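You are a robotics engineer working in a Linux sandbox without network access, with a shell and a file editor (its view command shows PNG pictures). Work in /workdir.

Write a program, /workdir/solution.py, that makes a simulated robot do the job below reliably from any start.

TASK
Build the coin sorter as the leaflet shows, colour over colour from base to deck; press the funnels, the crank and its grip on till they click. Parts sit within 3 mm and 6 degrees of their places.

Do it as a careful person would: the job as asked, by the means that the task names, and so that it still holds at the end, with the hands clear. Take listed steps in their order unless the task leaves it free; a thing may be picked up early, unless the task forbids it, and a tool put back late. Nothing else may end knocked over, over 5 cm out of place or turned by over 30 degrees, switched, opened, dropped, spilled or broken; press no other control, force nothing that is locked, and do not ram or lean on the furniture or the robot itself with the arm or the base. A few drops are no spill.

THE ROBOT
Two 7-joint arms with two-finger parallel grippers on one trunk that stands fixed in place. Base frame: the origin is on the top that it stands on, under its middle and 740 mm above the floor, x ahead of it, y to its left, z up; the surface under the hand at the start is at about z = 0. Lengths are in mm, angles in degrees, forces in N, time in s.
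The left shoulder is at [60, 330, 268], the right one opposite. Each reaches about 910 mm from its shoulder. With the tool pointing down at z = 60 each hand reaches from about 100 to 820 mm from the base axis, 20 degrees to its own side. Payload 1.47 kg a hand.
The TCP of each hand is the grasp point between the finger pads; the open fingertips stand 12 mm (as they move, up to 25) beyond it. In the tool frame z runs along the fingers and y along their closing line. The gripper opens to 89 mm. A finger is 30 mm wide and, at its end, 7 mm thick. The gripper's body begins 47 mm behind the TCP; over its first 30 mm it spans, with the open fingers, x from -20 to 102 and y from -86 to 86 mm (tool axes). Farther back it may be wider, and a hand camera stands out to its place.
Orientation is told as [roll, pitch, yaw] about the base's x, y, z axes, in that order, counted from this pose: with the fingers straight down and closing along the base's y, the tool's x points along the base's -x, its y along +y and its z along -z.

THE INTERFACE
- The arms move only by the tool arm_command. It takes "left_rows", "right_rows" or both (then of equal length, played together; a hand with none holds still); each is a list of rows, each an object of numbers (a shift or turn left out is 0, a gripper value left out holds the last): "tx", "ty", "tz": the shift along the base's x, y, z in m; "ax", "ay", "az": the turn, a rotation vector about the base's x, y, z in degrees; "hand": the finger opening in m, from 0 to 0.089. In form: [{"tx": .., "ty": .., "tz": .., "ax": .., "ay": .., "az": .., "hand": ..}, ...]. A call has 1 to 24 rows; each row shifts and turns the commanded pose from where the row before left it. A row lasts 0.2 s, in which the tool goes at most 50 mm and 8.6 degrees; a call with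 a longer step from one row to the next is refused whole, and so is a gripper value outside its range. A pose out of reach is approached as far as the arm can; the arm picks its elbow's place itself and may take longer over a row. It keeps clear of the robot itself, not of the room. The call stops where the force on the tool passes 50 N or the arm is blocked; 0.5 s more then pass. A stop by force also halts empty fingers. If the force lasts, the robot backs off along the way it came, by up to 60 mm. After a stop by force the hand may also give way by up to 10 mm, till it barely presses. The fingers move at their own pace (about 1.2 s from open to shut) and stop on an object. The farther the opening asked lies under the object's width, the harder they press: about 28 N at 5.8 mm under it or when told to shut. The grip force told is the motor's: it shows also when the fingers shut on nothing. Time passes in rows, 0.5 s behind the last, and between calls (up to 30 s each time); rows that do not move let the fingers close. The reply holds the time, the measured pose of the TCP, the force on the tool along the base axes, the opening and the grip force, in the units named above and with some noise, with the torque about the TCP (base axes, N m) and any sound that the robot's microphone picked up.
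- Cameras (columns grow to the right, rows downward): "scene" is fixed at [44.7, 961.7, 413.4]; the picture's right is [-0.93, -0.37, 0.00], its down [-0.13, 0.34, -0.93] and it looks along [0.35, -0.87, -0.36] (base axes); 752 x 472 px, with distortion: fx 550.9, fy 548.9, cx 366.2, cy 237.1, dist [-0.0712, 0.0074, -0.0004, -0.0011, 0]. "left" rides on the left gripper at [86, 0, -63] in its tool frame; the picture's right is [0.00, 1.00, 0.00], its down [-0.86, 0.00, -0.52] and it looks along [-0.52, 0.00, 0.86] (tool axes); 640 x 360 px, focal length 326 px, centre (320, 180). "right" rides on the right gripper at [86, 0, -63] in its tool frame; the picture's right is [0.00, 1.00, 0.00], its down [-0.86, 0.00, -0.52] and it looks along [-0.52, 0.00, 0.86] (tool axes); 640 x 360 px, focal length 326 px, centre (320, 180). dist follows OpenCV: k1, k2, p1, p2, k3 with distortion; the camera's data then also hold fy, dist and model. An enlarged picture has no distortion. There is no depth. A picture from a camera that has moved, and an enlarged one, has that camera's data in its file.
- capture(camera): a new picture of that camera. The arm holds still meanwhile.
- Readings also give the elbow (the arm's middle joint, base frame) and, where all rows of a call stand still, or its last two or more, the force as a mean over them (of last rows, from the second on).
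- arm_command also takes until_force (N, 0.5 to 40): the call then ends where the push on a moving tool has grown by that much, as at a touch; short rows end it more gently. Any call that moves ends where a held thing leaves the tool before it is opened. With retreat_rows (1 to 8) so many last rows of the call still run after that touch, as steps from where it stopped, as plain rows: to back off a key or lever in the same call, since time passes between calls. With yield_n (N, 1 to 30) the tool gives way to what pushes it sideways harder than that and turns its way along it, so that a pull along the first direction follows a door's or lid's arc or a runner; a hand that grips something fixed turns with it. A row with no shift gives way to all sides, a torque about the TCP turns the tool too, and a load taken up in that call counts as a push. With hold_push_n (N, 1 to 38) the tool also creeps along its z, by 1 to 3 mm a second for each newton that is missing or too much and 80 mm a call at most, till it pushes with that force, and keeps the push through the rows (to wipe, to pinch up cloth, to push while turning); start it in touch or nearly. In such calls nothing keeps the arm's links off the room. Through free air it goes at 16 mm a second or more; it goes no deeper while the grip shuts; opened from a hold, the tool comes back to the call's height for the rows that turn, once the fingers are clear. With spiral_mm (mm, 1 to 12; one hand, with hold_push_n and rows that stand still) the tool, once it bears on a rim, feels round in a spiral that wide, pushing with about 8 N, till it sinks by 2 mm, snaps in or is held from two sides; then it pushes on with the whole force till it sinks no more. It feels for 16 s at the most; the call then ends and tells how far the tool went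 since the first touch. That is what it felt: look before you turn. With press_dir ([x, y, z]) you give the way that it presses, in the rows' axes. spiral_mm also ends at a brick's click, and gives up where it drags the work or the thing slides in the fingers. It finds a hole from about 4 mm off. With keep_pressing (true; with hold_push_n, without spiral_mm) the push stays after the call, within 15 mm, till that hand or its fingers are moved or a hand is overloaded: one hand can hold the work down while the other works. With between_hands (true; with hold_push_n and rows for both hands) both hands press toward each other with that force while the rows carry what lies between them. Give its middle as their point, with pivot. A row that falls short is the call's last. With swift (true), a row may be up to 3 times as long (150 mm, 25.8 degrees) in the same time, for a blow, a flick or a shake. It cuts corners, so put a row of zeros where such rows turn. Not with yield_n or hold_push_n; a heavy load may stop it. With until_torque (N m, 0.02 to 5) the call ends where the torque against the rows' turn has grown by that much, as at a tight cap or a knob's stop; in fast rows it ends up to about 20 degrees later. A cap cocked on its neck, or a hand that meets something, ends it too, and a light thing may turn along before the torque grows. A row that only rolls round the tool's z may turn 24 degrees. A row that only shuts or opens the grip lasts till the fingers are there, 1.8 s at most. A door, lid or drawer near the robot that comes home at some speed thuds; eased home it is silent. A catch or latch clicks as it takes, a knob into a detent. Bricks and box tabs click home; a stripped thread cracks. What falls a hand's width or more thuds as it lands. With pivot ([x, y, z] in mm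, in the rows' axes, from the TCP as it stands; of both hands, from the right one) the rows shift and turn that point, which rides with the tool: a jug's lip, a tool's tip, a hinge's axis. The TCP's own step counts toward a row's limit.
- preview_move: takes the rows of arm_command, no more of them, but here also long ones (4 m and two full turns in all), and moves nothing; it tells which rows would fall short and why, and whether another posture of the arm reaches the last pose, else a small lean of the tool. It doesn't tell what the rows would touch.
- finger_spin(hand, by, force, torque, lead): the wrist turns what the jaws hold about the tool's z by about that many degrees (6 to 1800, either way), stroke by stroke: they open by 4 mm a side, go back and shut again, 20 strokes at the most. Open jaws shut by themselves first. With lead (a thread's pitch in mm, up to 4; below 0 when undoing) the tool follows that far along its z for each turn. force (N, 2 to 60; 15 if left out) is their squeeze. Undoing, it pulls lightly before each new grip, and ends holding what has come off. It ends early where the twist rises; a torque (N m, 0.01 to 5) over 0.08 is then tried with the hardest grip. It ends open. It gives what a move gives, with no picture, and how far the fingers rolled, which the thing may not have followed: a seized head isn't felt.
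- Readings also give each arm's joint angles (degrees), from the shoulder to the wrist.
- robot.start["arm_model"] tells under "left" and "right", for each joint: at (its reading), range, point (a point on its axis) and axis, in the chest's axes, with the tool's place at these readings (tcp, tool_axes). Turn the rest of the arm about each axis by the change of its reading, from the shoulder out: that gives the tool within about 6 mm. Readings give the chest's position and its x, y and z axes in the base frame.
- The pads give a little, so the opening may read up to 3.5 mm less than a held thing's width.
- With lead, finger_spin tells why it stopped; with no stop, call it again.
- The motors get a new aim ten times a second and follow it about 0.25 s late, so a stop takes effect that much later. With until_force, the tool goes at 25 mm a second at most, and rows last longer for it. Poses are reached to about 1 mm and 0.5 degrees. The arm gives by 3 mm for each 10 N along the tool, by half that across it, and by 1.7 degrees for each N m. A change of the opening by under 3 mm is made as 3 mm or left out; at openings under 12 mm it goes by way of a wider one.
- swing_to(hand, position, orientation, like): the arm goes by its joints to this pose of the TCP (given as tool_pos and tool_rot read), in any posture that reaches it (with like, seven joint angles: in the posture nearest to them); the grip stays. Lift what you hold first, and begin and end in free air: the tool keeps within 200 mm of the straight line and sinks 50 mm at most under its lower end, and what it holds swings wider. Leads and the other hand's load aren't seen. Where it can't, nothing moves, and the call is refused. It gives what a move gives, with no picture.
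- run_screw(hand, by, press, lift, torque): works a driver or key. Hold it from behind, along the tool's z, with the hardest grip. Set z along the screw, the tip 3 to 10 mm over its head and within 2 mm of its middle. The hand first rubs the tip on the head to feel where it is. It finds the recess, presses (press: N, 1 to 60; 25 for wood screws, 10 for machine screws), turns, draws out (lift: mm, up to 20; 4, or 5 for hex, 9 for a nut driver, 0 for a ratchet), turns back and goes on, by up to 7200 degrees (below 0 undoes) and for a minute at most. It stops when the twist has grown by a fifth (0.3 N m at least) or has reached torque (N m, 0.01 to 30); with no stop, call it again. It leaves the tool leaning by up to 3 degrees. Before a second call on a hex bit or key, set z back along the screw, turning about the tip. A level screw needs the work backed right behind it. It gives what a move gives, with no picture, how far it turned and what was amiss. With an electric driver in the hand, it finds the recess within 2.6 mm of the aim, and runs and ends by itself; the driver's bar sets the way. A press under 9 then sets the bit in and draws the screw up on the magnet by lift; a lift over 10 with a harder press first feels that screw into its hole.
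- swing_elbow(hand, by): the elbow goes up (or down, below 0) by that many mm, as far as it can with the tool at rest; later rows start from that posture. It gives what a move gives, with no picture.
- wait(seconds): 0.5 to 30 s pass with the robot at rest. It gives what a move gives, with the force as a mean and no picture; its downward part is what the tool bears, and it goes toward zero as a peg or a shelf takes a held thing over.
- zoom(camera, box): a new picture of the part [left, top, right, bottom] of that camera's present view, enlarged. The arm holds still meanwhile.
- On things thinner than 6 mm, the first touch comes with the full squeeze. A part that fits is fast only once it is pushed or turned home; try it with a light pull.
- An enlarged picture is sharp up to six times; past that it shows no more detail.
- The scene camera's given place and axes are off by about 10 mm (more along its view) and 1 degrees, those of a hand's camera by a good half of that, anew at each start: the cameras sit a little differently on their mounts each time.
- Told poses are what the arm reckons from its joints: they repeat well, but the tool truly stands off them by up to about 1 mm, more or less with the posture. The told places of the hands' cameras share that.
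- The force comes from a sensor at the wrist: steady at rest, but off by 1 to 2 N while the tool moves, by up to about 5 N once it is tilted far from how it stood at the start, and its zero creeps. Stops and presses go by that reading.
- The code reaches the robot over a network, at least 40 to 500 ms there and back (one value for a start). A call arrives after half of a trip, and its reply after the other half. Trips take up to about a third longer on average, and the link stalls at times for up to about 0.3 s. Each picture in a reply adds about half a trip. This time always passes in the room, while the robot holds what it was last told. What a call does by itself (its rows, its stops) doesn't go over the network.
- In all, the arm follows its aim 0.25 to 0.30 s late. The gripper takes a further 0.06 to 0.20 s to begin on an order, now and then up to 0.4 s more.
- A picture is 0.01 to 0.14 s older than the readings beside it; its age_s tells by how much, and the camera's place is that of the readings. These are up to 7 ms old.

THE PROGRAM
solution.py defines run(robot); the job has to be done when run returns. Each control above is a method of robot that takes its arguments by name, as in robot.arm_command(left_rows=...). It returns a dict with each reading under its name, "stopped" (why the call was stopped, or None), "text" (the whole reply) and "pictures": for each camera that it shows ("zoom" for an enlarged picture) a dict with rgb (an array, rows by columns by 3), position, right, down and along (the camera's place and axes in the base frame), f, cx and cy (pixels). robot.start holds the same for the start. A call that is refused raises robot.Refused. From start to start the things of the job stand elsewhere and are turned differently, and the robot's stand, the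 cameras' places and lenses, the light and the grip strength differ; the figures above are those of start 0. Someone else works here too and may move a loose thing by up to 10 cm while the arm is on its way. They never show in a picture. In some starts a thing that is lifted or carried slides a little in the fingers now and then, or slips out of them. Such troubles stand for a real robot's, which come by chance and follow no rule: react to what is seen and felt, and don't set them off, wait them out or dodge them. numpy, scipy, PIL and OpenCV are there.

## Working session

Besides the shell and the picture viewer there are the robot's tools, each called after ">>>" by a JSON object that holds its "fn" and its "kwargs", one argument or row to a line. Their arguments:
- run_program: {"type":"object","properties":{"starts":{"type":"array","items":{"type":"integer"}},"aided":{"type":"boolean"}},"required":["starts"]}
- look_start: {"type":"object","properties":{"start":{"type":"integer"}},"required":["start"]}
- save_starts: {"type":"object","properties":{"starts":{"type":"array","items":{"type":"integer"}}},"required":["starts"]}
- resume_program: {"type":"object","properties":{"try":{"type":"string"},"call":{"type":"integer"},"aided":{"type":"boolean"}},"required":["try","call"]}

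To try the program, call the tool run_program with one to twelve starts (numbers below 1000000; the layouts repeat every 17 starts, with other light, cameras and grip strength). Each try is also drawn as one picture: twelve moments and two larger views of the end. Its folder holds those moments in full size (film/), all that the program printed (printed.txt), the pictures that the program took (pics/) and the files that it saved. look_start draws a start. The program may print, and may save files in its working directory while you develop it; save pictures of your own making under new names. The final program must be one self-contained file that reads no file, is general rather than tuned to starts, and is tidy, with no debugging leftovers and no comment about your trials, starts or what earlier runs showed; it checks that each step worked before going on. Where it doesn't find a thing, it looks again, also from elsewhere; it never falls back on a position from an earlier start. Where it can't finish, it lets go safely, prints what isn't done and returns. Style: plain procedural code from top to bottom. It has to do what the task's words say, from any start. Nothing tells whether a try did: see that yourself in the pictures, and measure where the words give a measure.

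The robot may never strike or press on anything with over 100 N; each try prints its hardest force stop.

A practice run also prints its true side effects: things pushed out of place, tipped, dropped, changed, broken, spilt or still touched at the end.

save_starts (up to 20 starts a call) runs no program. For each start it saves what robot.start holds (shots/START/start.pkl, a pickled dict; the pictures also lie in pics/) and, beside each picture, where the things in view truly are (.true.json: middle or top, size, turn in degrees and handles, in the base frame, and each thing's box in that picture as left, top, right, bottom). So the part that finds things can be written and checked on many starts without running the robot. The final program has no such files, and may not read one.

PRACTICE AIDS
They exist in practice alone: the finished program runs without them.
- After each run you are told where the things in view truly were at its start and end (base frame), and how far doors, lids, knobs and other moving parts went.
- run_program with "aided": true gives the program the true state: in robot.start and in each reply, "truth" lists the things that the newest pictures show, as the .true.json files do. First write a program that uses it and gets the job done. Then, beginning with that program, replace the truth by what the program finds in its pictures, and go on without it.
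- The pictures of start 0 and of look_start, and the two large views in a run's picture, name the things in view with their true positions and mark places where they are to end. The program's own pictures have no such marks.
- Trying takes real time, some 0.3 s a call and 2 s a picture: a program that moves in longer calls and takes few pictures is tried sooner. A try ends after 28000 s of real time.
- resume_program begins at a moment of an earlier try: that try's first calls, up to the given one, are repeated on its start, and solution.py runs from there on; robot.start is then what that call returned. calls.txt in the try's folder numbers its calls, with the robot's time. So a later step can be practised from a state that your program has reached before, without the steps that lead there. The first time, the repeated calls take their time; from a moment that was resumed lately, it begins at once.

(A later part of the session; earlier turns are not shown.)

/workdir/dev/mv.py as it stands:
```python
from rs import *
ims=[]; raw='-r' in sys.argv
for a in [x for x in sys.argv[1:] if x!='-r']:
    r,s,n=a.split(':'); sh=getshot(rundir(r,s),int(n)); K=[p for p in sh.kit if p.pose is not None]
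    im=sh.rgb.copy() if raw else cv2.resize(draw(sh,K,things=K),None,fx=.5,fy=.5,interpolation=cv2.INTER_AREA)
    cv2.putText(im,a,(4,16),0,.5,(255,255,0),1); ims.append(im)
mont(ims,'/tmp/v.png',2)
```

```bash
cd /workdir/runs/018_start102; grep -n "grip" log.txt | head -12 | cut -c1-200; grep -n -i "stopped\|left the\|thud" log.txt | cut -c1-220; cd /workdir/dev; cat t17.py; cat t19.py
```

```text
20: 105.7 #66   find grip 1-8 (0.77,<[478.4  39.1   8.9] z[98 22  0] a102.6>) [14s]
25: 182.7 #96   inspect grip = True shot28 q0.75 <[477.1  38.7  10.5] z[98 21  0] a-167.6> 
28: 182.7 #96   plan_transfer grip = None  
29: 182.7 #96   > set_aside grip
30: 182.7 #96    spare_places grip = ([ 480. -380.    0.],[ 380. -380.    0.],[ 140. -100.    0.],[ 140. -100.    0.],[300. 580.   0.],[140. -20.   0.])  
31: 182.7 #96    plan_transfer grip = None  
32: 182.7 #96    plan_transfer grip = plan left c139 tool <[500.   43.7  30.5] z[-25  -6 -97] a-167.6> q[  25.   28.    2.   89.    9.   75. -144.]  
33: 199.4 #101   follow grip shot29 = True q0.81 <[477.7  37.7  10.9] z[98 21  0] a12.4> 
34: 205.8 #104   follow grip shot30 = True q0.80 <[477.6  37.2  10.9] z[98 21  0] a-167.9> 
38: 217.7 #112  set_aside grip !! the left arm was stopped on its way
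40: 222.3 #116  > fell_into_place grip
41: 222.3 #116  fell_into_place grip = False  
36: 216.5 #111       | swing_to heard: thud / stopped (left hand): the held thing left the tool thud
37: 217.7 #112   carry left !! the left arm was stopped on its way
38: 217.7 #112  set_aside grip !! the left arm was stopped on its way
60: 279.1 #150       | arm_command stopped in row 10 (left hand): touch 
72: 323.0 #179       | arm_command stopped in row 10 (left hand): touch 
84: 368.3 #209       | arm_command stopped in row 8 (right hand): touch 
111: 464.6 #275       | arm_command stopped in row 8 (right hand): touch 
126: 513.6 #310       | arm_command stopped in row 7 (right hand): touch 
143: 565.0 #349       | arm_command stopped in row 8 (right hand): touch 
157: 616.2 #382       | arm_command stopped in row 8 (right hand): touch 
185: 715.7 #452       | arm_command stopped in row 9 (right hand): touch 
233: 837.9 #535      | arm_command stopped in row 5 (left hand): the held thing left the tool 
234: 837.9 #535  do_step deck !! the left hand was stopped on its way
267: 900.5 #577       | arm_command stopped in row 10 (left hand): touch 
from rs import *
job=offjob(17,109,40)
def show(p): return p and (round(p.cost),p.arm.name,(p.pose@p.grasp)[:3,2].round(1),p.width)
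def trial(job,it,depth=0):
    step=next(s for s in job.steps if s.item is it); t=time.time()
    p=plan_ahead(job,step); print('  '*depth,it.name,middle_of(it).round(),it.pose[:3,2].round(1),'direct',show(p),f'{time.time()-t:.0f}s')
    if p or depth>2: return
    for k,goals in enumerate(places_aside(job,it)):
        p=plan_transfer(job,it,goals,0)
        if p:
            w=best_way(job,p.arm,it,goals,p.grasp,p.width,0); print('  '*depth,' aside',k,show(p),f'{time.time()-t:.0f}s'); old=it.pose
            note_pose(it,1,w[1]); trial(job,it,depth+1); it.pose=old; return
    print('  '*depth,' NO ASIDE',f'{time.time()-t:.0f}s')
if __name__=='__main__':
  for name in ('green tube','red tube'): trial(job,next(p for p in job.kit if p.name==name))
  cr=job.kit[-2]; m=middle_of(cr)
  for rest in cr.rests[1:]:
    cr.pose=shift(*m[:2],8)@turn(2,30)@grounded(cr,rest); trial(job,cr)
  job=offjob(17,110,40); trial(job,job.kit[-1])
from t17 import *
for name in ('green tube','red tube'): trial(job,next(p for p in job.kit if p.name==name))
cr=job.kit[-2]; m=middle_of(cr)
cr.pose=shift(*m[:2],8)@turn(2,30)@grounded(cr,cr.rests[3]); trial(job,cr)
job=offjob(17,110,40); g=job.kit[-1]; m=middle_of(g); g.pose=shift(*m[:2],8)@grounded(g,turn(0,180)); trial(job,g)
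job=offjob(17,107,165,built=10); p=[p for p in job.kit if p.kind=='pillar' and p.pose is not None and abs(p.pose[2,2])<.5][-1]; trial(job,p)
for s in (102,108):
    job=offjob(17,s,30); trial(job,job.kit[-1]); 
    for goals in places_aside(job,job.kit[-1]): print(show(plan_transfer(job,job.kit[-1],goals,0)))
```

```bash
cd /workdir/runs/018_start107; grep -n "grip" log.txt | head -24 | cut -c1-200; echo; grep -n "green tube" log.txt | head -40 | cut -c1-200
```

```text
20: 114.5 #62   find grip 1-8 (0.66,<[507.  245.5  16.8] z[41 91  0] a155.6>) [12s]
26: 206.2 #99   inspect grip = True shot30 q0.72 <[507.6 244.   18.1] z[42 91  0] a-114.8> 
29: 206.2 #99   plan_transfer grip = plan left c90 tool <[520.5 271.9  38.4] z[-30 -64 -71] a-114.8> q[ -28.   37.   13.   86.   25.   90. -138.]  
441:1606.0 #972  > do_step grip
442:1606.0 #972   plan_transfer grip = plan left c94 tool <[519.3 269.3  39.2] z[-21 -45 -87] a65.2> q[-36.  23.  28. 103.  15.  74.  51.]  
443:1613.0 #976   follow grip shot146 = False q0.05 <[507.6 244.   18.1] z[42 91  0] a-114.8> 
444:1613.0 #976  do_step grip !! the grip does not lie as it did
446:1616.8 #979  > fell_into_place grip
447:1616.8 #979  fell_into_place grip = False  
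448:1616.8 #979  > locate grip
449:1629.2 #985   check_loose_parts  = None ['grip'] 
450:1629.2 #985   find grip 147-148 (0.52,<[502.9 425.3 127.2] z[ 99   1 -11] a90.8>) [3s]
451:1642.6 #991   inspect grip = False shot150 q0.00 <[502.9 425.3 127.2] z[ 99   1 -11] a0.9> 
452:1642.6 #991   find grip 147-148 (0.49,<[595.6 202.1  14. ] z[-99 -12   0] a-83.3>) [3s]
453:1660.8 #997   inspect grip = False shot152 q0.26 <[595.6 202.1  14. ] z[-99 -12   0] a-173.3> [3s]
454:1660.8 #997   find grip 147-148 (0.45,<[421.9 106.5 123.7] z[95 30 -9] a107.3>) [3s]
455:1675.2 #1003  inspect grip = False shot154 q0.19 <[421.9 106.5 123.7] z[95 30 -9] a17.2> [2s]
456:1717.8 #1031  check_loose_parts  = None ['grip'] 
457:1717.8 #1031  find grip 155-162 (0.26,<[353.  115.6 123.6] z[ 27 -96   0] a15.4>) [21s]
458:1779.8 #1057  check_loose_parts  = None ['grip'] 
459:1779.8 #1057  find grip 163-170 (0.50,<[694.  244.9  31.9] z[-44 -89  12] a-26.1>) [22s]
460:1814.2 #1065  inspect grip = False shot172 q0.30 <[694.  244.9  31.9] z[-44 -89  12] a63.9> 
461:1814.2 #1065  find grip 163-170 (0.40,<[708.8 244.6  14.4] z[-31 -95   8] a-17.4>) [21s]
462:1848.6 #1073  inspect grip = True shot174 q0.89 <[710.5 214.4  10.8] z[  3 100   0] a-91.8> 

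11: 114.5 #62   find green tube 1-8 (0.88,<[ 462.3 -104.5   13.9] z[100   4   0] a92.4>) [2s]
21: 155.1 #68   inspect green tube = True shot20 q0.81 <[ 463.4 -105.9   12.5] z[100   5   0] a2.6> 
30: 206.2 #99   > do_step green tube
31: 206.2 #99    plan_transfer green tube = None  
32: 206.2 #99   do_step green tube !! the green tube cannot be reached
91: 407.9 #235  > do_step green tube
92: 407.9 #235   plan_transfer green tube = None  
93: 407.9 #235   > set_aside green tube
94: 407.9 #235    spare_places green tube = ([140.  60.   0.],[160. -40.   0.],[ 500. -380.    0.],[340. 580.   0.],[420. 580.   0.],[160. -40.   0.])  
95: 407.9 #235    plan_transfer green tube = plan right c141 tool <[ 506.3 -103.9   27.4] z[   0    0 -100] a2.6> q[-16.  14.  45. 116. -12.  55.  33.]  
96: 416.3 #239    follow green tube shot46 = True q0.88 <[ 463.3 -105.6   12.5] z[100   4   0] a2.6> 
97: 422.6 #242    follow green tube shot47 = True q0.89 <[ 464.2 -106.2   12.5] z[100   4   0] a2.5> 
102: 451.8 #258    follow green tube shot49 = True q0.82 <[168.9  45.3  12.6] z[-86  51   0] a-174.3> 
103: 451.8 #258   set_aside green tube = True  [2s]
104: 451.8 #258   plan_transfer green tube = None  
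105: 451.8 #258   > set_aside green tube
106: 451.8 #258    spare_places green tube = ([ 500. -380.    0.],[160. -60.   0.],[ 500. -300.    0.],[340. 580.   0.],[420. 580.   0.],[140. 580.   0.])  
107: 451.8 #258    plan_transfer green tube = plan right c123 tool <[131.8  67.1  27.4] z[   0    0 -100] a-30.5> q[ 61.  -8.  19. 137.   3.  50. 108.]  
108: 461.6 #262    follow green tube shot50 = True q0.91 <[169.1  45.3  12.6] z[-86  51   0] a6.2> 
109: 467.9 #265    follow green tube shot51 = True q0.85 <[170.6  44.9  12.8] z[-86  50   0] a4.6> 
114: 498.6 #282    follow green tube shot53 = True q0.95 <[ 528.1 -284.9   12.7] z[-87 -50   0] a8.0> 
115: 498.6 #282   set_aside green tube = True  [3s]
116: 498.6 #282   plan_transfer green tube = None  
117: 498.6 #282   > set_aside green tube
118: 498.6 #282    spare_places green tube = ([140.  60.   0.],[160. -40.   0.],[140. 140.   0.],[340. 580.   0.],[420. 580.   0.],[160. -40.   0.])  
119: 498.6 #282    plan_transfer green tube = plan right c117 tool <[ 490.8 -306.5   27.5] z[   0    0 -100] a30.1> q[  3.  -3.   0. 132.   0.  51. -27.]  
120: 503.6 #286    follow green tube shot54 = True q0.93 <[ 528.2 -285.1   12.7] z[-87 -50   0] a7.9> 
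121: 509.9 #289    follow green tube shot55 = True q0.88 <[ 528.5 -285.1   12.7] z[-87 -50   0] a7.1> 
126: 541.0 #306    follow green tube shot57 = True q0.92 <[166.9  44.8  12.4] z[-87  50   0] a80.0> 
127: 541.0 #306   set_aside green tube = True  
128: 541.0 #306  do_step green tube !! the green tube cannot be reached
130: 544.8 #309  > do_step green tube
131: 544.8 #309   plan_transfer green tube = None  
132: 544.8 #309   > set_aside green tube
133: 544.8 #309    spare_places green tube = ([ 500. -380.    0.],[160. -60.   0.],[ 500. -300.    0.],[340. 580.   0.],[420. 580.   0.],[140. 580.   0.])  
134: 544.8 #309    plan_transfer green tube = plan right c122 tool <[129.6  66.1  27.4] z[   0    0 -100] a-29.9> q[ 88.  -8.  -8. 138.  -1.  50. 111.]  
135: 551.1 #313    follow green tube shot58 = True q0.92 <[166.9  44.8  12.4] z[-87  50   0] a79.9> 
136: 557.5 #316    follow green tube shot59 = True q0.83 <[168.   44.3  12.4] z[-87  50   0] a77.5> 
141: 587.4 #333    follow green tube shot61 = True q0.89 <[ 527.6 -315.4   12.6] z[-86  50   0] a-29.1> 
142: 587.4 #333   set_aside green tube = True  [3s]
```

```bash
cd /workdir/runs/018_start107; sed -n 142,215p log.txt | grep -v "bear \|follow\|spare_places\|withdraw" | cut -c1-190 | head -50; echo; sed -n 462,475p log.txt | cut -c1-190
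```

```text
 587.4 #333   set_aside green tube = True  [3s]
 587.4 #333   plan_transfer green tube = None  
 587.4 #333   > set_aside green tube
 587.4 #333    plan_transfer green tube = plan right c115 tool <[ 490.4 -293.7   27.4] z[   0    0 -100] a-30.2> q[ 26.  -2. -21. 131.  -1.  51.  36.]  
 608.1 #346    carry right = None [ 24.  -2. -20. 131.  -1.  51.  36.] 
 612.1 #348    carry right = <[167.7  44.   12.4] z[-87  50   0] a78.4> [ 89.  -8.  -9. 137.  -1.  51. 111.] 
 613.3 #350    measure_load shot64 d [-0.1 -0.2  0.4] [ 0.  -0.2 -0. ] share 0.92 fits 2 w 24.1
 622.5 #352       | arm_command stopped in row 15 (right hand): touch 
 628.4 #357   set_aside green tube = True  
 628.4 #357   plan_transfer green tube = None  
 628.4 #357   > set_aside green tube
 628.4 #357    plan_transfer green tube = plan right c119 tool <[129.6  66.1  27.5] z[   0    0 -100] a-30.3> q[ 86.  -8.  -6. 137.  -1.  50. 111.]  
 650.5 #370    carry right = None [ 82.  -8.  -2. 137.  -0.  51. 110.] 
 655.5 #372    carry right = <[ 527.7 -284.    12.4] z[-87 -50   0] a138.4> [ 14.  -3. -11. 131.  -1.  51. -26.] 
 656.7 #374    measure_load shot68 d [ 0.3 -0.2  0.3] [ 0.   0.3 -0.1] share 0.81 fits 2 w 24.1
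 665.8 #376       | arm_command stopped in row 15 (right hand): touch 
 671.8 #381   set_aside green tube = True  [3s]
 671.8 #381  do_step green tube !! the green tube cannot be reached
 675.7 #384  > do_step green tube
 675.7 #384   plan_transfer green tube = None  
 675.7 #384   > set_aside green tube
 675.7 #384    plan_transfer green tube = plan right c122 tool <[ 490.6 -305.4   27.5] z[   1    0 -100] a29.8> q[ -9.  -3.  12. 132.   1.  50. -27.]  
 696.8 #397    carry right = None [ -9.  -3.  12. 132.   1.  51. -27.] 
 702.1 #399    carry right = <[167.7  44.   12.4] z[-87  50   0] a78.4> [ 62.  -8.  17. 137.   3.  51. 108.] 
 703.2 #401    measure_load shot72 d [ 0.3 -0.3  0.6] [ 0.  -0.5 -0.1] share 0.90 fits 2 w 24.1
 712.4 #403       | arm_command stopped in row 15 (right hand): touch 
 718.4 #408   set_aside green tube = True  
 718.4 #408   plan_transfer green tube = None  
 718.4 #408   > set_aside green tube
 718.4 #408    plan_transfer green tube = plan right c119 tool <[129.4  65.7  27.5] z[   0    0 -100] a-30.0> q[ 67.  -8.  13. 137.   3.  50. 108.]  
 740.8 #421    carry right = None [ 62.  -9.  17. 137.   3.  51. 107.] 
 744.2 #422    carry right = <[ 527.7 -316.    12.4] z[-87  50   0] a78.4> [ 25.  -3. -20. 131.  -1.  51.  36.] 
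 745.4 #424    measure_load shot76 d [ 0.3 -0.1  0.3] [ 0.  -0.8  0.5] share 0.71 fits 9 w 24.1
 755.4 #426       | arm_command stopped in row 15 (right hand): touch 
 761.3 #431   set_aside green tube = True  [3s]
 761.3 #431   plan_transfer green tube = None  
 761.3 #431   > set_aside green tube
 761.3 #431    plan_transfer green tube = plan right c124 tool <[ 490.1 -293.9   27.5] z[   0    0 -100] a-30.0> q[ 41.  -3. -36. 131.  -2.  51.  36.]  
 782.4 #444    carry right = None [ 22.  -2. -18. 131.  -0.  52.  35.] 
 786.3 #446    carry right = <[167.7  44.   12.4] z[-87  50   0] a78.4> [ 89.  -8.  -9. 137.  -1.  51. 111.] 
 787.4 #448    measure_load shot80 d [ 0.7 -0.2  0.3] [-0.  -1.5  0. ] share 0.89 fits 2 w 24.1
 796.6 #450       | arm_command stopped in row 15 (right hand): touch 
 803.0 #455   set_aside green tube = True  
 803.0 #455  do_step green tube !! the green tube cannot be reached
 806.9 #458  > do_step green tube
 806.9 #458   plan_transfer green tube = None  
 806.9 #458   > set_aside green tube
 806.9 #458    plan_transfer green tube = plan right c123 tool <[129.3  66.2  27.4] z[   0    0 -100] a-30.4> q[ 81.  -8.  -1. 138.  -0.  50. 111.]  
 829.3 #471    carry right = None [ 80.  -8.  -0. 137.  -0.  51. 110.] 

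1848.6 #1073  inspect grip = True shot174 q0.89 <[710.5 214.4  10.8] z[  3 100   0] a-91.8> 
1848.6 #1073 locate grip = True  [93s]
1848.6 #1073 > do_step grip
1848.6 #1073  plan_transfer grip = None  
1848.6 #1073  > set_aside grip
1848.6 #1073   spare_places grip = ([ 140. -120.    0.],[ 180. -180.    0.],[140.  40.   0.],[400. 500.   0.],[360. 560.   0.],[280. 580.   0.])  
1848.6 #1073  set_aside grip = False  
1848.6 #1073 do_step grip !! the grip cannot be reached
1848.6 #1073 > withdraw left
1853.2 #1076 > do_step grip
1853.2 #1076  plan_transfer grip = None  
1853.2 #1076  > set_aside grip
1853.2 #1076   spare_places grip = ([ 140. -120.    0.],[ 180. -180.    0.],[140.  40.   0.],[400. 500.   0.],[360. 560.   0.],[280. 580.   0.])  
1853.2 #1076  set_aside grip = False  
```

```bash
cd /workdir/runs/018_start102; sed -n 38,50p log.txt | cut -c1-190; cd ../018_start111;  grep -n "green tube\|measure_load\|carry\|thud\|left the" log.txt | cut -c1-190 | sed -n 1,60p
```

```text
 217.7 #112  set_aside grip !! the left arm was stopped on its way
 217.7 #112  > withdraw left
 222.3 #116  > fell_into_place grip
 222.3 #116  fell_into_place grip = False  
 222.3 #116  > locate grip
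 230.8 #122   check_loose_parts  = None ['grip'] 
 230.8 #122   find grip 31-32 (0.68,<[538.  270.5  10.4] z[   7 -100    0] a-176.3>) [3s]
 245.1 #130   inspect grip = True shot34 q0.54 <[537.3 269.6  10.5] z[ 13 -99   0] a97.3> 
 245.1 #130  locate grip = True  [6s]
 245.1 #130  plan_transfer grip = None  
 245.1 #130  > set_aside grip
 245.1 #130   spare_places grip = ([ 480. -380.    0.],[ 380. -380.    0.],[ 140. -100.    0.],[ 140. -100.    0.],[300. 580.   0.],[140. -20.   0.])  
 245.1 #130   plan_transfer grip = None  
11: 103.0 #59   find green tube 1-8 (0.80,<[ 453.2 -199.4   12. ] z[100   1   0] a90.3>) [2s]
21: 144.3 #65   inspect green tube = True shot20 q0.86 <[ 453.1 -199.4   12.5] z[100   1   0] a0.7> 
30: 193.3 #95   > do_step green tube
31: 193.3 #95    plan_transfer green tube = None  
32: 193.3 #95   do_step green tube !! the green tube cannot be reached
38: 226.9 #112   carry right = <[306.9 105.4   9. ] z[  0   0 100] a-159.6> [ 42.   8.  19. 113.  -3.  60.  42.] 
39: 233.2 #115   measure_load shot33 d [-0.  -0.1  0.2] [-0.   0.2 -0. ] share 0.80 fits 9 w 25.7
49: 255.5 #135   measure_load shot34 d [-0.7  0.   9.4] [-0.1  0.  -0. ] share 0.78 fits 9 w 25.1
62: 301.9 #166   carry right = <[317.  165.    8.7] z[  0   0 100] a-54.6> [ 40.  20.  26.  98.  -9.  64. -57.] 
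63: 308.2 #169   measure_load shot40 d [ 0.   0.  -0.2] [0.1 0.5 0. ] share 0.82 fits 2 w 27.3
74: 347.9 #195       | swing_to heard: thud / stopped (right hand): the held thing left the tool thud
75: 349.1 #196   carry right !! the right arm was stopped on its way
94: 411.6 #232    carry right = None [ 54.  14.  15. 111.  -4.  56.  -5.] 
95: 414.1 #233    carry right = <[507.7  36.   15.6] z[-87 -50   0] a-15.0> [ 32.  19.   9. 103.  -3.  58.  12.] 
96: 415.3 #235    measure_load shot52 d [-0.6 -0.   0.1] [ 0.  -0.2  0.5] share 0.87 fits 2 w 30.1
106: 452.4 #255    carry right = None [ 31.  16.  10. 108.  -3.  56.  12.] 
107: 454.1 #256    carry right = <[507.7 136.   15.6] z[-87 -50   0] a138.4> [38. 30. 12. 88. -6. 62. 21.] 
108: 455.3 #258    measure_load shot56 d [ 0.   0.  -0.2] [-0.   0.2  0.6] share 0.85 fits 2 w 30.1
115: 505.5 #280   carry left = <[257.9 174.4   8.5] z[  0   0 100] a65.4> [  7. -32.  59. 146. -11.  78. -55.] 
116: 511.1 #283   measure_load shot60 d [ 0.2 -0.2  0.7] [ 0.1 -0.3 -0.1] share 0.82 fits 2 w 30.4
130: 545.4 #311  > do_step green tube
131: 545.4 #311   plan_transfer green tube = None  
132: 545.4 #311   > set_aside green tube
133: 545.4 #311    spare_places green tube = ([ 460. -360.    0.],[ 360. -360.    0.],[ 300. -320.    0.],[140. -40.   0.],[500. 260.   0.],[480.  20.   0.])  
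134: 545.4 #311    plan_transfer green tube = plan right c168 tool <[ 502.1 -198.7   30.4] z[-26   0 -97] a0.7> q[  2.  20.  13. 101.  -1.  74.  15.]  
135: 557.9 #316    follow green tube shot64 = True q0.85 <[ 453.2 -199.5   12.5] z[100   1   0] a0.7> 
136: 564.3 #319    follow green tube shot65 = True q0.81 <[ 453.7 -199.3   12.5] z[100   1   0] a0.7> 
137: 578.3 #326    carry right = <[500. 260.   0.] z[  0   0 100] a-90.0> [  15.   42.   36.   96.   95.   33. -138.] 
138: 579.5 #328    measure_load shot66 d [-0.2 -0.3  0.2] [ 0.1 -0.1  0.5] share 0.81 fits 2 w 24.8
140: 594.8 #332    carry right = <[507.7   4.   12.4] z[-87  50   0] a-75.0> [ 11.  19.  39. 110. -32.  57. -84.] 
141: 596.0 #334    measure_load shot67 d [-0.3 -0.1  0.1] [ 0.1 -0.2  0.2] share 0.86 fits 2 w 24.8
143: 610.9 #341    follow green tube shot68 = True q0.82 <[509.7   7.2  12.6] z[-87  49   0] a110.5> 
144: 610.9 #341   set_aside green tube = True  
145: 610.9 #341   plan_transfer green tube = plan right c109 tool <[460.6  34.6  30.7] z[ 62 -35 -71] a-29.0> q[ 50.  24.  24. 110. -57.  73. 132.]  [2s]
146: 620.6 #345   follow green tube shot69 = True q0.91 <[510.2   6.2  13.3] z[-87  49  -1] a-36.5> 
147: 627.5 #348   follow green tube shot70 = True q0.86 <[510.    7.   12.9] z[-87  48   0] a174.6> 
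148: 641.2 #356   carry right = <[248.5 115.6   9. ] z[  0   0 100] a171.1> [28. 25. 24. 99. 29. 83. 51.] 
149: 646.8 #359   measure_load shot71 d [0. 0. 0.] [-0.  0. -0.] share 0.00 fits 19 w 24.5
150: 646.8 #359  do_step green tube !! the green tube cannot be made out in the fingers
153: 650.0 #361   spare_places green tube = ([ 460. -360.    0.],[ 360. -360.    0.],[ 300. -320.    0.],[140. -40.   0.],[500. 260.   0.],[480.  20.   0.])  
154: 655.1 #364   carry right = <[510.    7.   12.9] z[-87  48   0] a174.6> [ 36.  19.  24. 113. -61.  66. 123.] 
155: 656.2 #366   measure_load shot72 d [ 0.1 -0.1  0. ] [-0.7 -0.   0.7] share 0.79 fits 2 w 24.5
157: 671.1 #373   follow green tube shot73 = True q0.91 <[510.9   7.5  13.3] z[-88  48  -1] a-41.3> 
158: 671.1 #373  > do_step green tube
159: 671.1 #373   plan_transfer green tube = plan right c99 tool <[461.4  34.6  30.8] z[ 63 -34 -70] a-28.4> q[ 52.  23.  22. 111. -57.  72. 132.]  
160: 676.4 #377   follow green tube shot74 = True q0.93 <[510.8   7.7  13.1] z[-88  48  -1] a-43.9> 
161: 683.3 #380   follow green tube shot75 = True q0.89 <[510.3   8.2  12.9] z[-88  48   0] a-86.2> 
162: 697.2 #388   carry right = <[248.5 115.6   9. ] z[  0   0 100] a171.1> [37. 23. 13. 99. 32. 85. 48.] 
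163: 702.8 #391   measure_load shot76 d [0. 0. 0.] [-0.  0. -0.] share 0.00 fits 19 w 24.8
164: 702.8 #391  do_step green tube !! the green tube cannot be made out in the fingers
167: 706.0 #393   spare_places green tube = ([ 460. -360.    0.],[ 360. -360.    0.],[ 300. -320.    0.],[140. -40.   0.],[500. 260.   0.],[480.  20.   0.])  
168: 711.2 #396   carry right = <[510.3   8.2  12.9] z[-88  48   0] a-86.2> [ 33.  19.  27. 113. -62.  66. 123.] 
169: 712.4 #398   measure_load shot77 d [-0.2 -0.1 -0.1] [-0.3 -0.2  0.3] share 0.81 fits 2 w 23.9
171: 727.5 #405   follow green tube shot78 = True q0.87 <[510.5   8.5  13.6] z[-88  47  -2] a-30.1> 
172: 727.5 #405  > do_step green tube
173: 727.5 #405   plan_transfer green tube = plan right c100 tool <[460.6  35.   30.8] z[ 64 -34 -69] a-27.9> q[ 53.  23.  20. 112. -57.  71. 132.]  
174: 732.3 #409   follow green tube shot79 = True q0.86 <[510.8   8.7  13.6] z[-88  47  -2] a-30.1> 
175: 739.2 #412   follow green tube shot80 = True q0.80 <[510.6   9.   13.6] z[-89  46  -2] a-30.0> 
176: 752.7 #420   carry right = <[248.5 115.6   9. ] z[  0   0 100] a171.1> [36. 24. 14. 99. 32. 85. 48.] 
177: 758.3 #423   measure_load shot81 d [0. 0. 0.] [ 0. -0.  0.] share 0.00 fits 19 w 23.9
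```

```bash
cd /workdir/runs/018_start102; sed -n 51,56p log.txt | cut -c1-190; cd ../018_start115; n=$(grep -n "> do_step grip" log.txt | head -1 | cut -d: -f1); grep -n grip log.txt | head -12| cut -c1-190; tail -n +$n log.txt | grep -v "spare_places\|withdraw" | cut -c1-190 | head -50; cd /workdir/dev;  OMP_NUM_THREADS=1 python mv.py 18:111:71 18:111:76 18:107:174 18:102:34
```

```text
 245.1 #130   plan_transfer grip = None  
 245.1 #130  set_aside grip = False  
 245.1 #130  > do_step green tube
 245.1 #130   plan_transfer green tube = plan left c40 tool <[359.7 -58.   71.2] z[   0    0 -100] a-46.3> q[ 52.   8.   0. 119.  -0.  53.   6.]  
 252.8 #134   follow green tube shot35 = True q0.92 <[360.6 -58.1   8. ] z[  0   0 100] a133.7> 
 257.1 #137   follow green tube shot36 = True q0.84 <[360.5 -58.1   7.8] z[  0   0 100] a133.7> 
20: 113.8 #59   find grip 1-8 (0.80,<[448.8  -0.5  11.6] z[ 90 -43   0] a64.8>) [9s]
26: 210.3 #95   inspect grip = True shot30 q0.79 <[448.8  -0.2  10.9] z[ 91 -42   0] a-24.7> [2s]
29: 210.3 #95   plan_transfer grip = plan right c113 tool <[470.1 -10.   30.9] z[-24  11 -97] a155.3> q[   6.   25.   28.   98.    1.   68. -123.]  
284:1255.8 #686  > do_step grip
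285:1255.8 #686   plan_transfer grip = plan right c134 tool <[470.1 -10.   30.9] z[-24  11 -97] a155.3> q[  23.   23.    8.   97.   10.   69. -129.]  [2s]
286:1268.0 #691   follow grip shot108 = True q0.88 <[448.3  -0.2  13. ] z[ 91 -42   2] a-24.6> 
287:1275.1 #694   follow grip shot109 = True q0.81 <[448.8  -0.2  11.8] z[ 91 -41  -1] a156.0> 
306:1338.3 #739   sits_right grip (shot111) = False q0.12 off [-0.6  0.1  0.3] (0.68,0.00) 
308:1349.5 #745   sits_right grip (shot112,shot113) = False q0.07 off [ 1.1 -2.1  0.3] (2.41,0.00) 
309:1349.5 #745  do_step grip !! the grip does not sit right
311:1354.5 #748  > fell_into_place grip
313:1365.2 #754   sits_right grip (shot114,shot115) = False q0.06 off [ 3.7 -0.4 -2.5] (4.48,0.00) 
1255.8 #686  > do_step grip
1255.8 #686   plan_transfer grip = plan right c134 tool <[470.1 -10.   30.9] z[-24  11 -97] a155.3> q[  23.   23.    8.   97.   10.   69. -129.]  [2s]
1268.0 #691   follow grip shot108 = True q0.88 <[448.3  -0.2  13. ] z[ 91 -42   2] a-24.6> 
1275.1 #694   follow grip shot109 = True q0.81 <[448.8  -0.2  11.8] z[ 91 -41  -1] a156.0> 
1292.9 #702   carry right = <[284.6  48.9 169.7] z[  0   0 100] a141.7> [ 11.  16.  17. 119.  59.  93.  42.] 
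1295.3 #705   measure_load shot110 d [-0.2 -0.1  0.2] [-0.1 -0.1  0.2] share 0.72 fits 9 w 20.7
1295.3 #705   measure_anchor crank = True 0.88 <[289.9  93.  156.9] z[  0   0 100] a-100.2> 
1300.7 #708       | arm_command stopped in row 7 (right hand): touch 
1302.1 #709      bear 6: at [297.8  37.2 203. ] aim [297.6  37.3 202.9] F [ 0.2 -0.2  0.9] w 20.7
1304.5 #711      bear 12: at [297.8  37.1 202.9] aim [297.5  37.3 202. ] F [ 0.  -0.8  3.2] w 20.7
1307.0 #713      bear 18: at [297.9  37.2 202.8] aim [297.2  37.4 200.4] F [-0.3 -1.3  5.9] w 20.7
1309.4 #715      bear 18: at [296.9  37.8 202.1] aim [296.9  37.4 198.2] F [-0.9 -1.5 11.1] w 20.7
1311.9 #717      bear 24: at [296.6  38.  201.8] aim [296.5  37.3 197. ] F [-0.2 -1.1 12.3] w 20.7
1314.3 #719      bear 24: at [296.6  38.3 200.9] aim [296.2  37.4 194.9] F [-0.3 -0.5 15.6] w 20.7
1316.8 #721      bear 24: at [296.5  38.3 199.7] aim [295.8  37.5 193.4] F [-0.5 -0.6 15.8] w 20.4
1319.2 #723      bear 24: at [296.7  38.8 197.9] aim [295.5  37.6 191.9] F [-0.5 -0.4 16.3] w 20.7
1321.7 #725      bear 27: at [296.7  38.8 197.6] aim [295.1  37.8 190.5] F [ 0.6 -1.4 18. ] w 20.7
1324.1 #727      bear 27: at [296.7  38.7 197. ] aim [295.1  37.7 188.9] F [ 0.4 -2.7 22.3] w 20.7
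1326.6 #729      bear 27: at [296.6  38.4 196.4] aim [295.2  37.1 188.2] F [ 0.  -1.1 22.4] w 20.7
1329.0 #731      bear 27: at [296.7  38.3 196.3] aim [295.2  37.  187.3] F [ 0.  -0.9 22.7] w 20.7
1332.6 #734   push_home <[297.6  37.3 192.8] z[-76  60 -26] a-38.8> = 3.25 <[296.9  38.4 196.4] z[-76  60 -26] a-39.0> 
1338.3 #739   measure_anchor crank = True 0.83 <[288.5  94.7 157.3] z[  0   0 100] a-100.5> 
1338.3 #739   sits_right grip (shot111) = False q0.12 off [-0.6  0.1  0.3] (0.68,0.00) 
1349.5 #745   measure_anchor crank = True 0.46 <[291.1  92.1 157. ] z[  0   0 100] a-105.0> 
1349.5 #745   sits_right grip (shot112,shot113) = False q0.07 off [ 1.1 -2.1  0.3] (2.41,0.00) 
1349.5 #745  do_step grip !! the grip does not sit right
1354.5 #748  > fell_into_place grip
1365.2 #754   measure_anchor crank = True 0.74 <[290.7  92.1 157. ] z[  0   0 100] a-98.9> 
1365.2 #754   sits_right grip (shot114,shot115) = False q0.06 off [ 3.7 -0.4 -2.5] (4.48,0.00) 
1365.2 #754  fell_into_place grip = False  
1365.2 #754  > locate grip
1376.7 #760   check_loose_parts  = None ['grip'] 
1376.7 #760   find grip 116-117 (0.43,<[255.   11.7 123.8] z[-16 -99   0] a-9.1>) [5s]
1393.5 #766   inspect grip = False shot119 q0.10 <[255.   11.7 123.8] z[-16 -99   0] a80.9> 
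1393.5 #766   find grip 116-117 (0.39,<[385.1 144.1 126.4] z[-99  17   0] a-99.7>) [4s]
1413.3 #772   inspect grip = False shot121 q0.15 <[385.1 144.1 126.4] z[-99  17   0] a-9.7> [2s]
1413.3 #772   find grip 116-117 (0.36,<[379.2 102.3 123. ] z[-99  15   3] a-98.7>) [5s]
1428.6 #778   inspect grip = False shot123 q0.00 <[379.2 102.3 123. ] z[-99  15   3] a-8.7> 
1479.2 #805   check_loose_parts  = None ['grip'] 
1479.2 #805   find grip 124-131 (0.55,<[681.8 318.4  29.3] z[ -2 -99  15] a-1.3>) [22s]
1513.2 #811   inspect grip = False shot133 q0.27 <[681.8 318.4  29.3] z[ -2 -99  15] a88.7> 
1513.2 #811   find grip 124-131 (0.54,<[692.2 286.6  18.9] z[  3 100  -7] a-1.6>) [22s]
1543.3 #817   inspect grip = False shot135 q0.27 <[692.2 286.6  18.9] z[  3 100  -7] a88.4> 
1543.3 #817   find grip 124-131 (0.36,<[195.9  40.3 121.8] z[ 99 -15   0] a81.1>) [21s]
1579.4 #824   inspect grip = False shot137 q0.24 <[195.9  40.3 121.8] z[ 99 -15   0] a171.1> [2s]
1627.5 #850   check_loose_parts  = None ['grip'] 
1627.5 #850   find grip 138-145 (0.30,<[235.9  59.4 124.9] z[-85 -52   0] a-58.4>) [21s]
1627.5 #850  locate grip = False  [123s]
1627.5 #850  > do_step grip
1627.5 #850   > locate grip
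```

View /tmp/v.png

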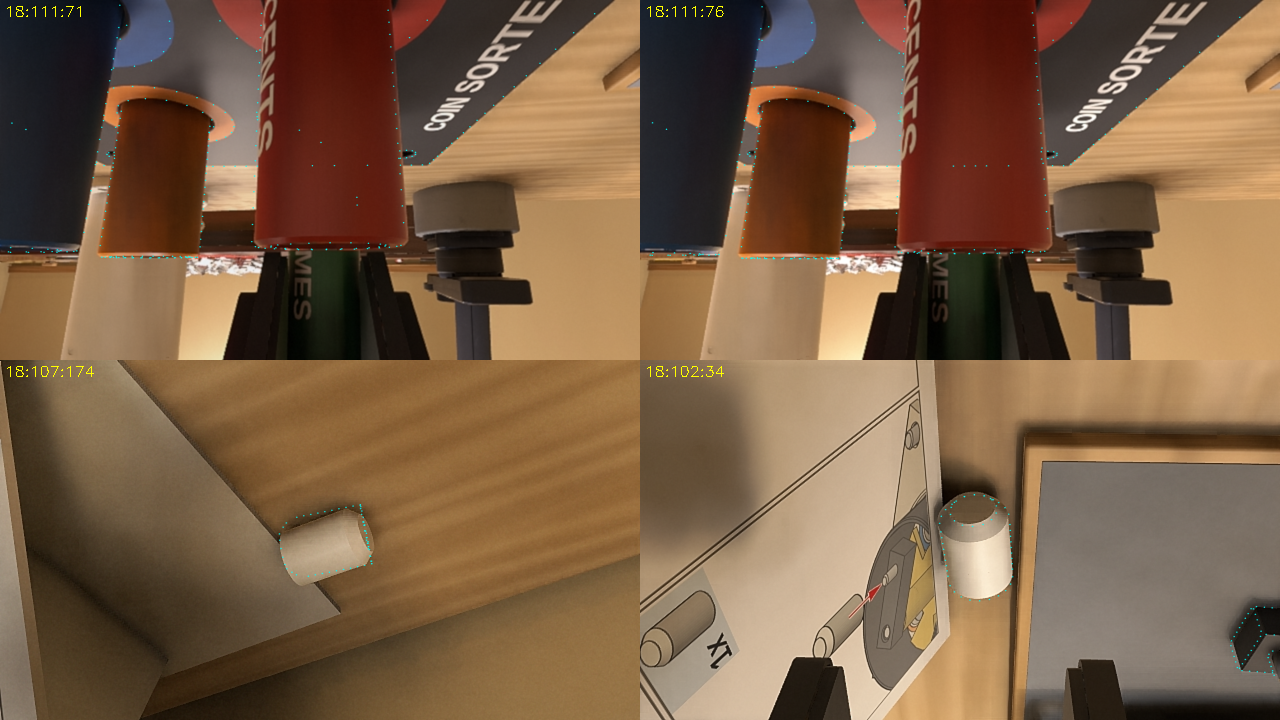

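```bash
cd /workdir/dev;  OMP_NUM_THREADS=1 python mv.py 18:115:109 18:115:110 18:115:111 18:115:112 18:115:114 18:115:116; ls ../runs/018_start115/film
```

```text
00_0s.png
01_52s.png
02_86s.png
03_186s.png
04_298s.png
05_464s.png
06_646s.png
07_885s.png
08_1092s.png
09_1348s.png
10_1589s.png
11_1893s.png
```

View /tmp/v.png

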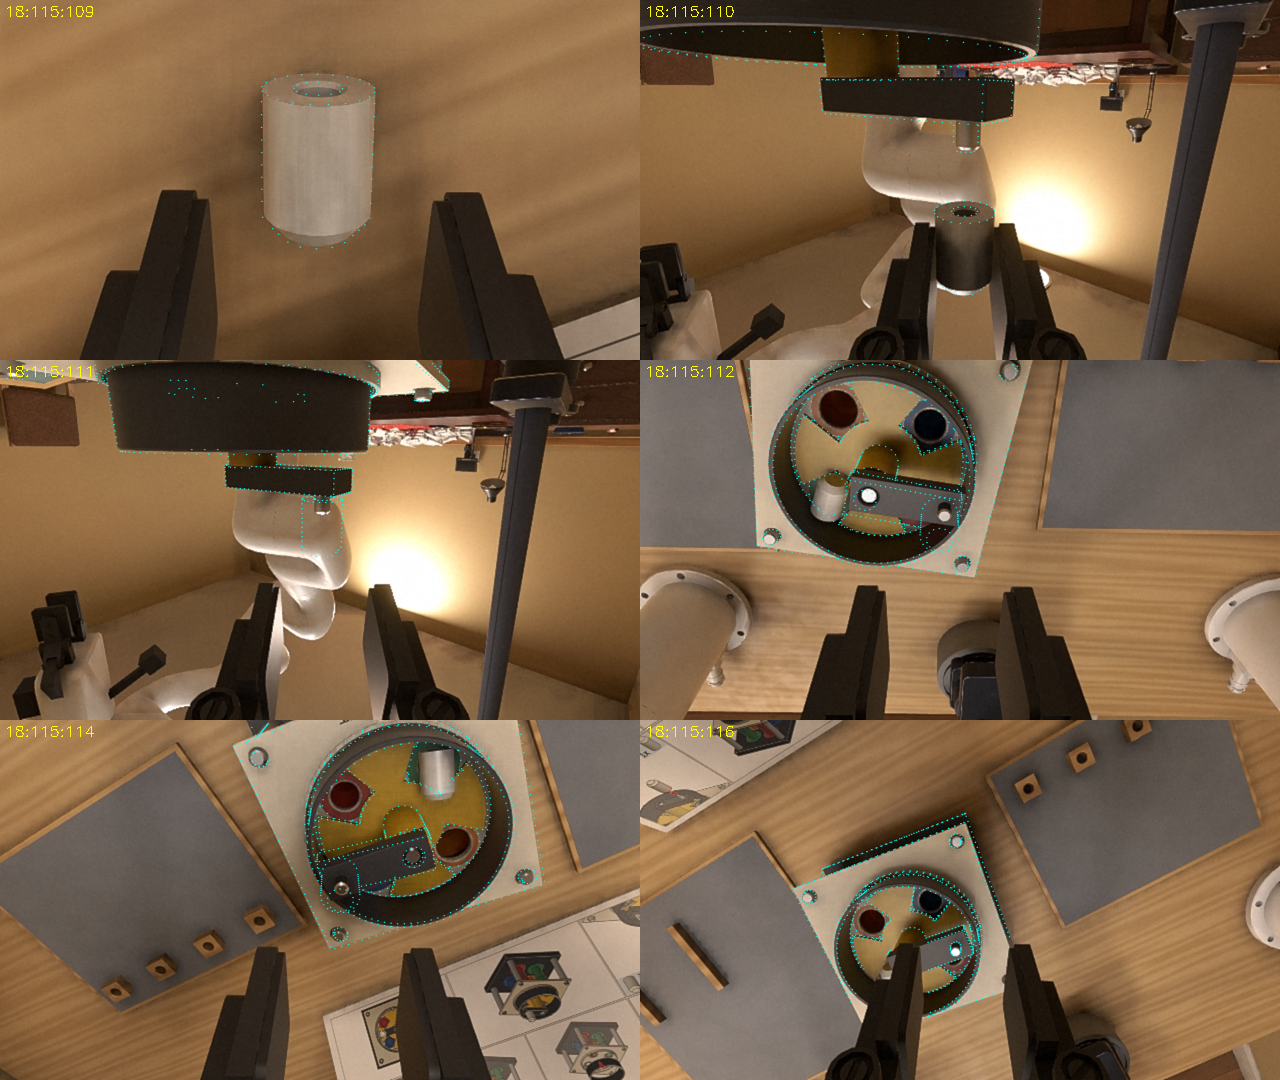

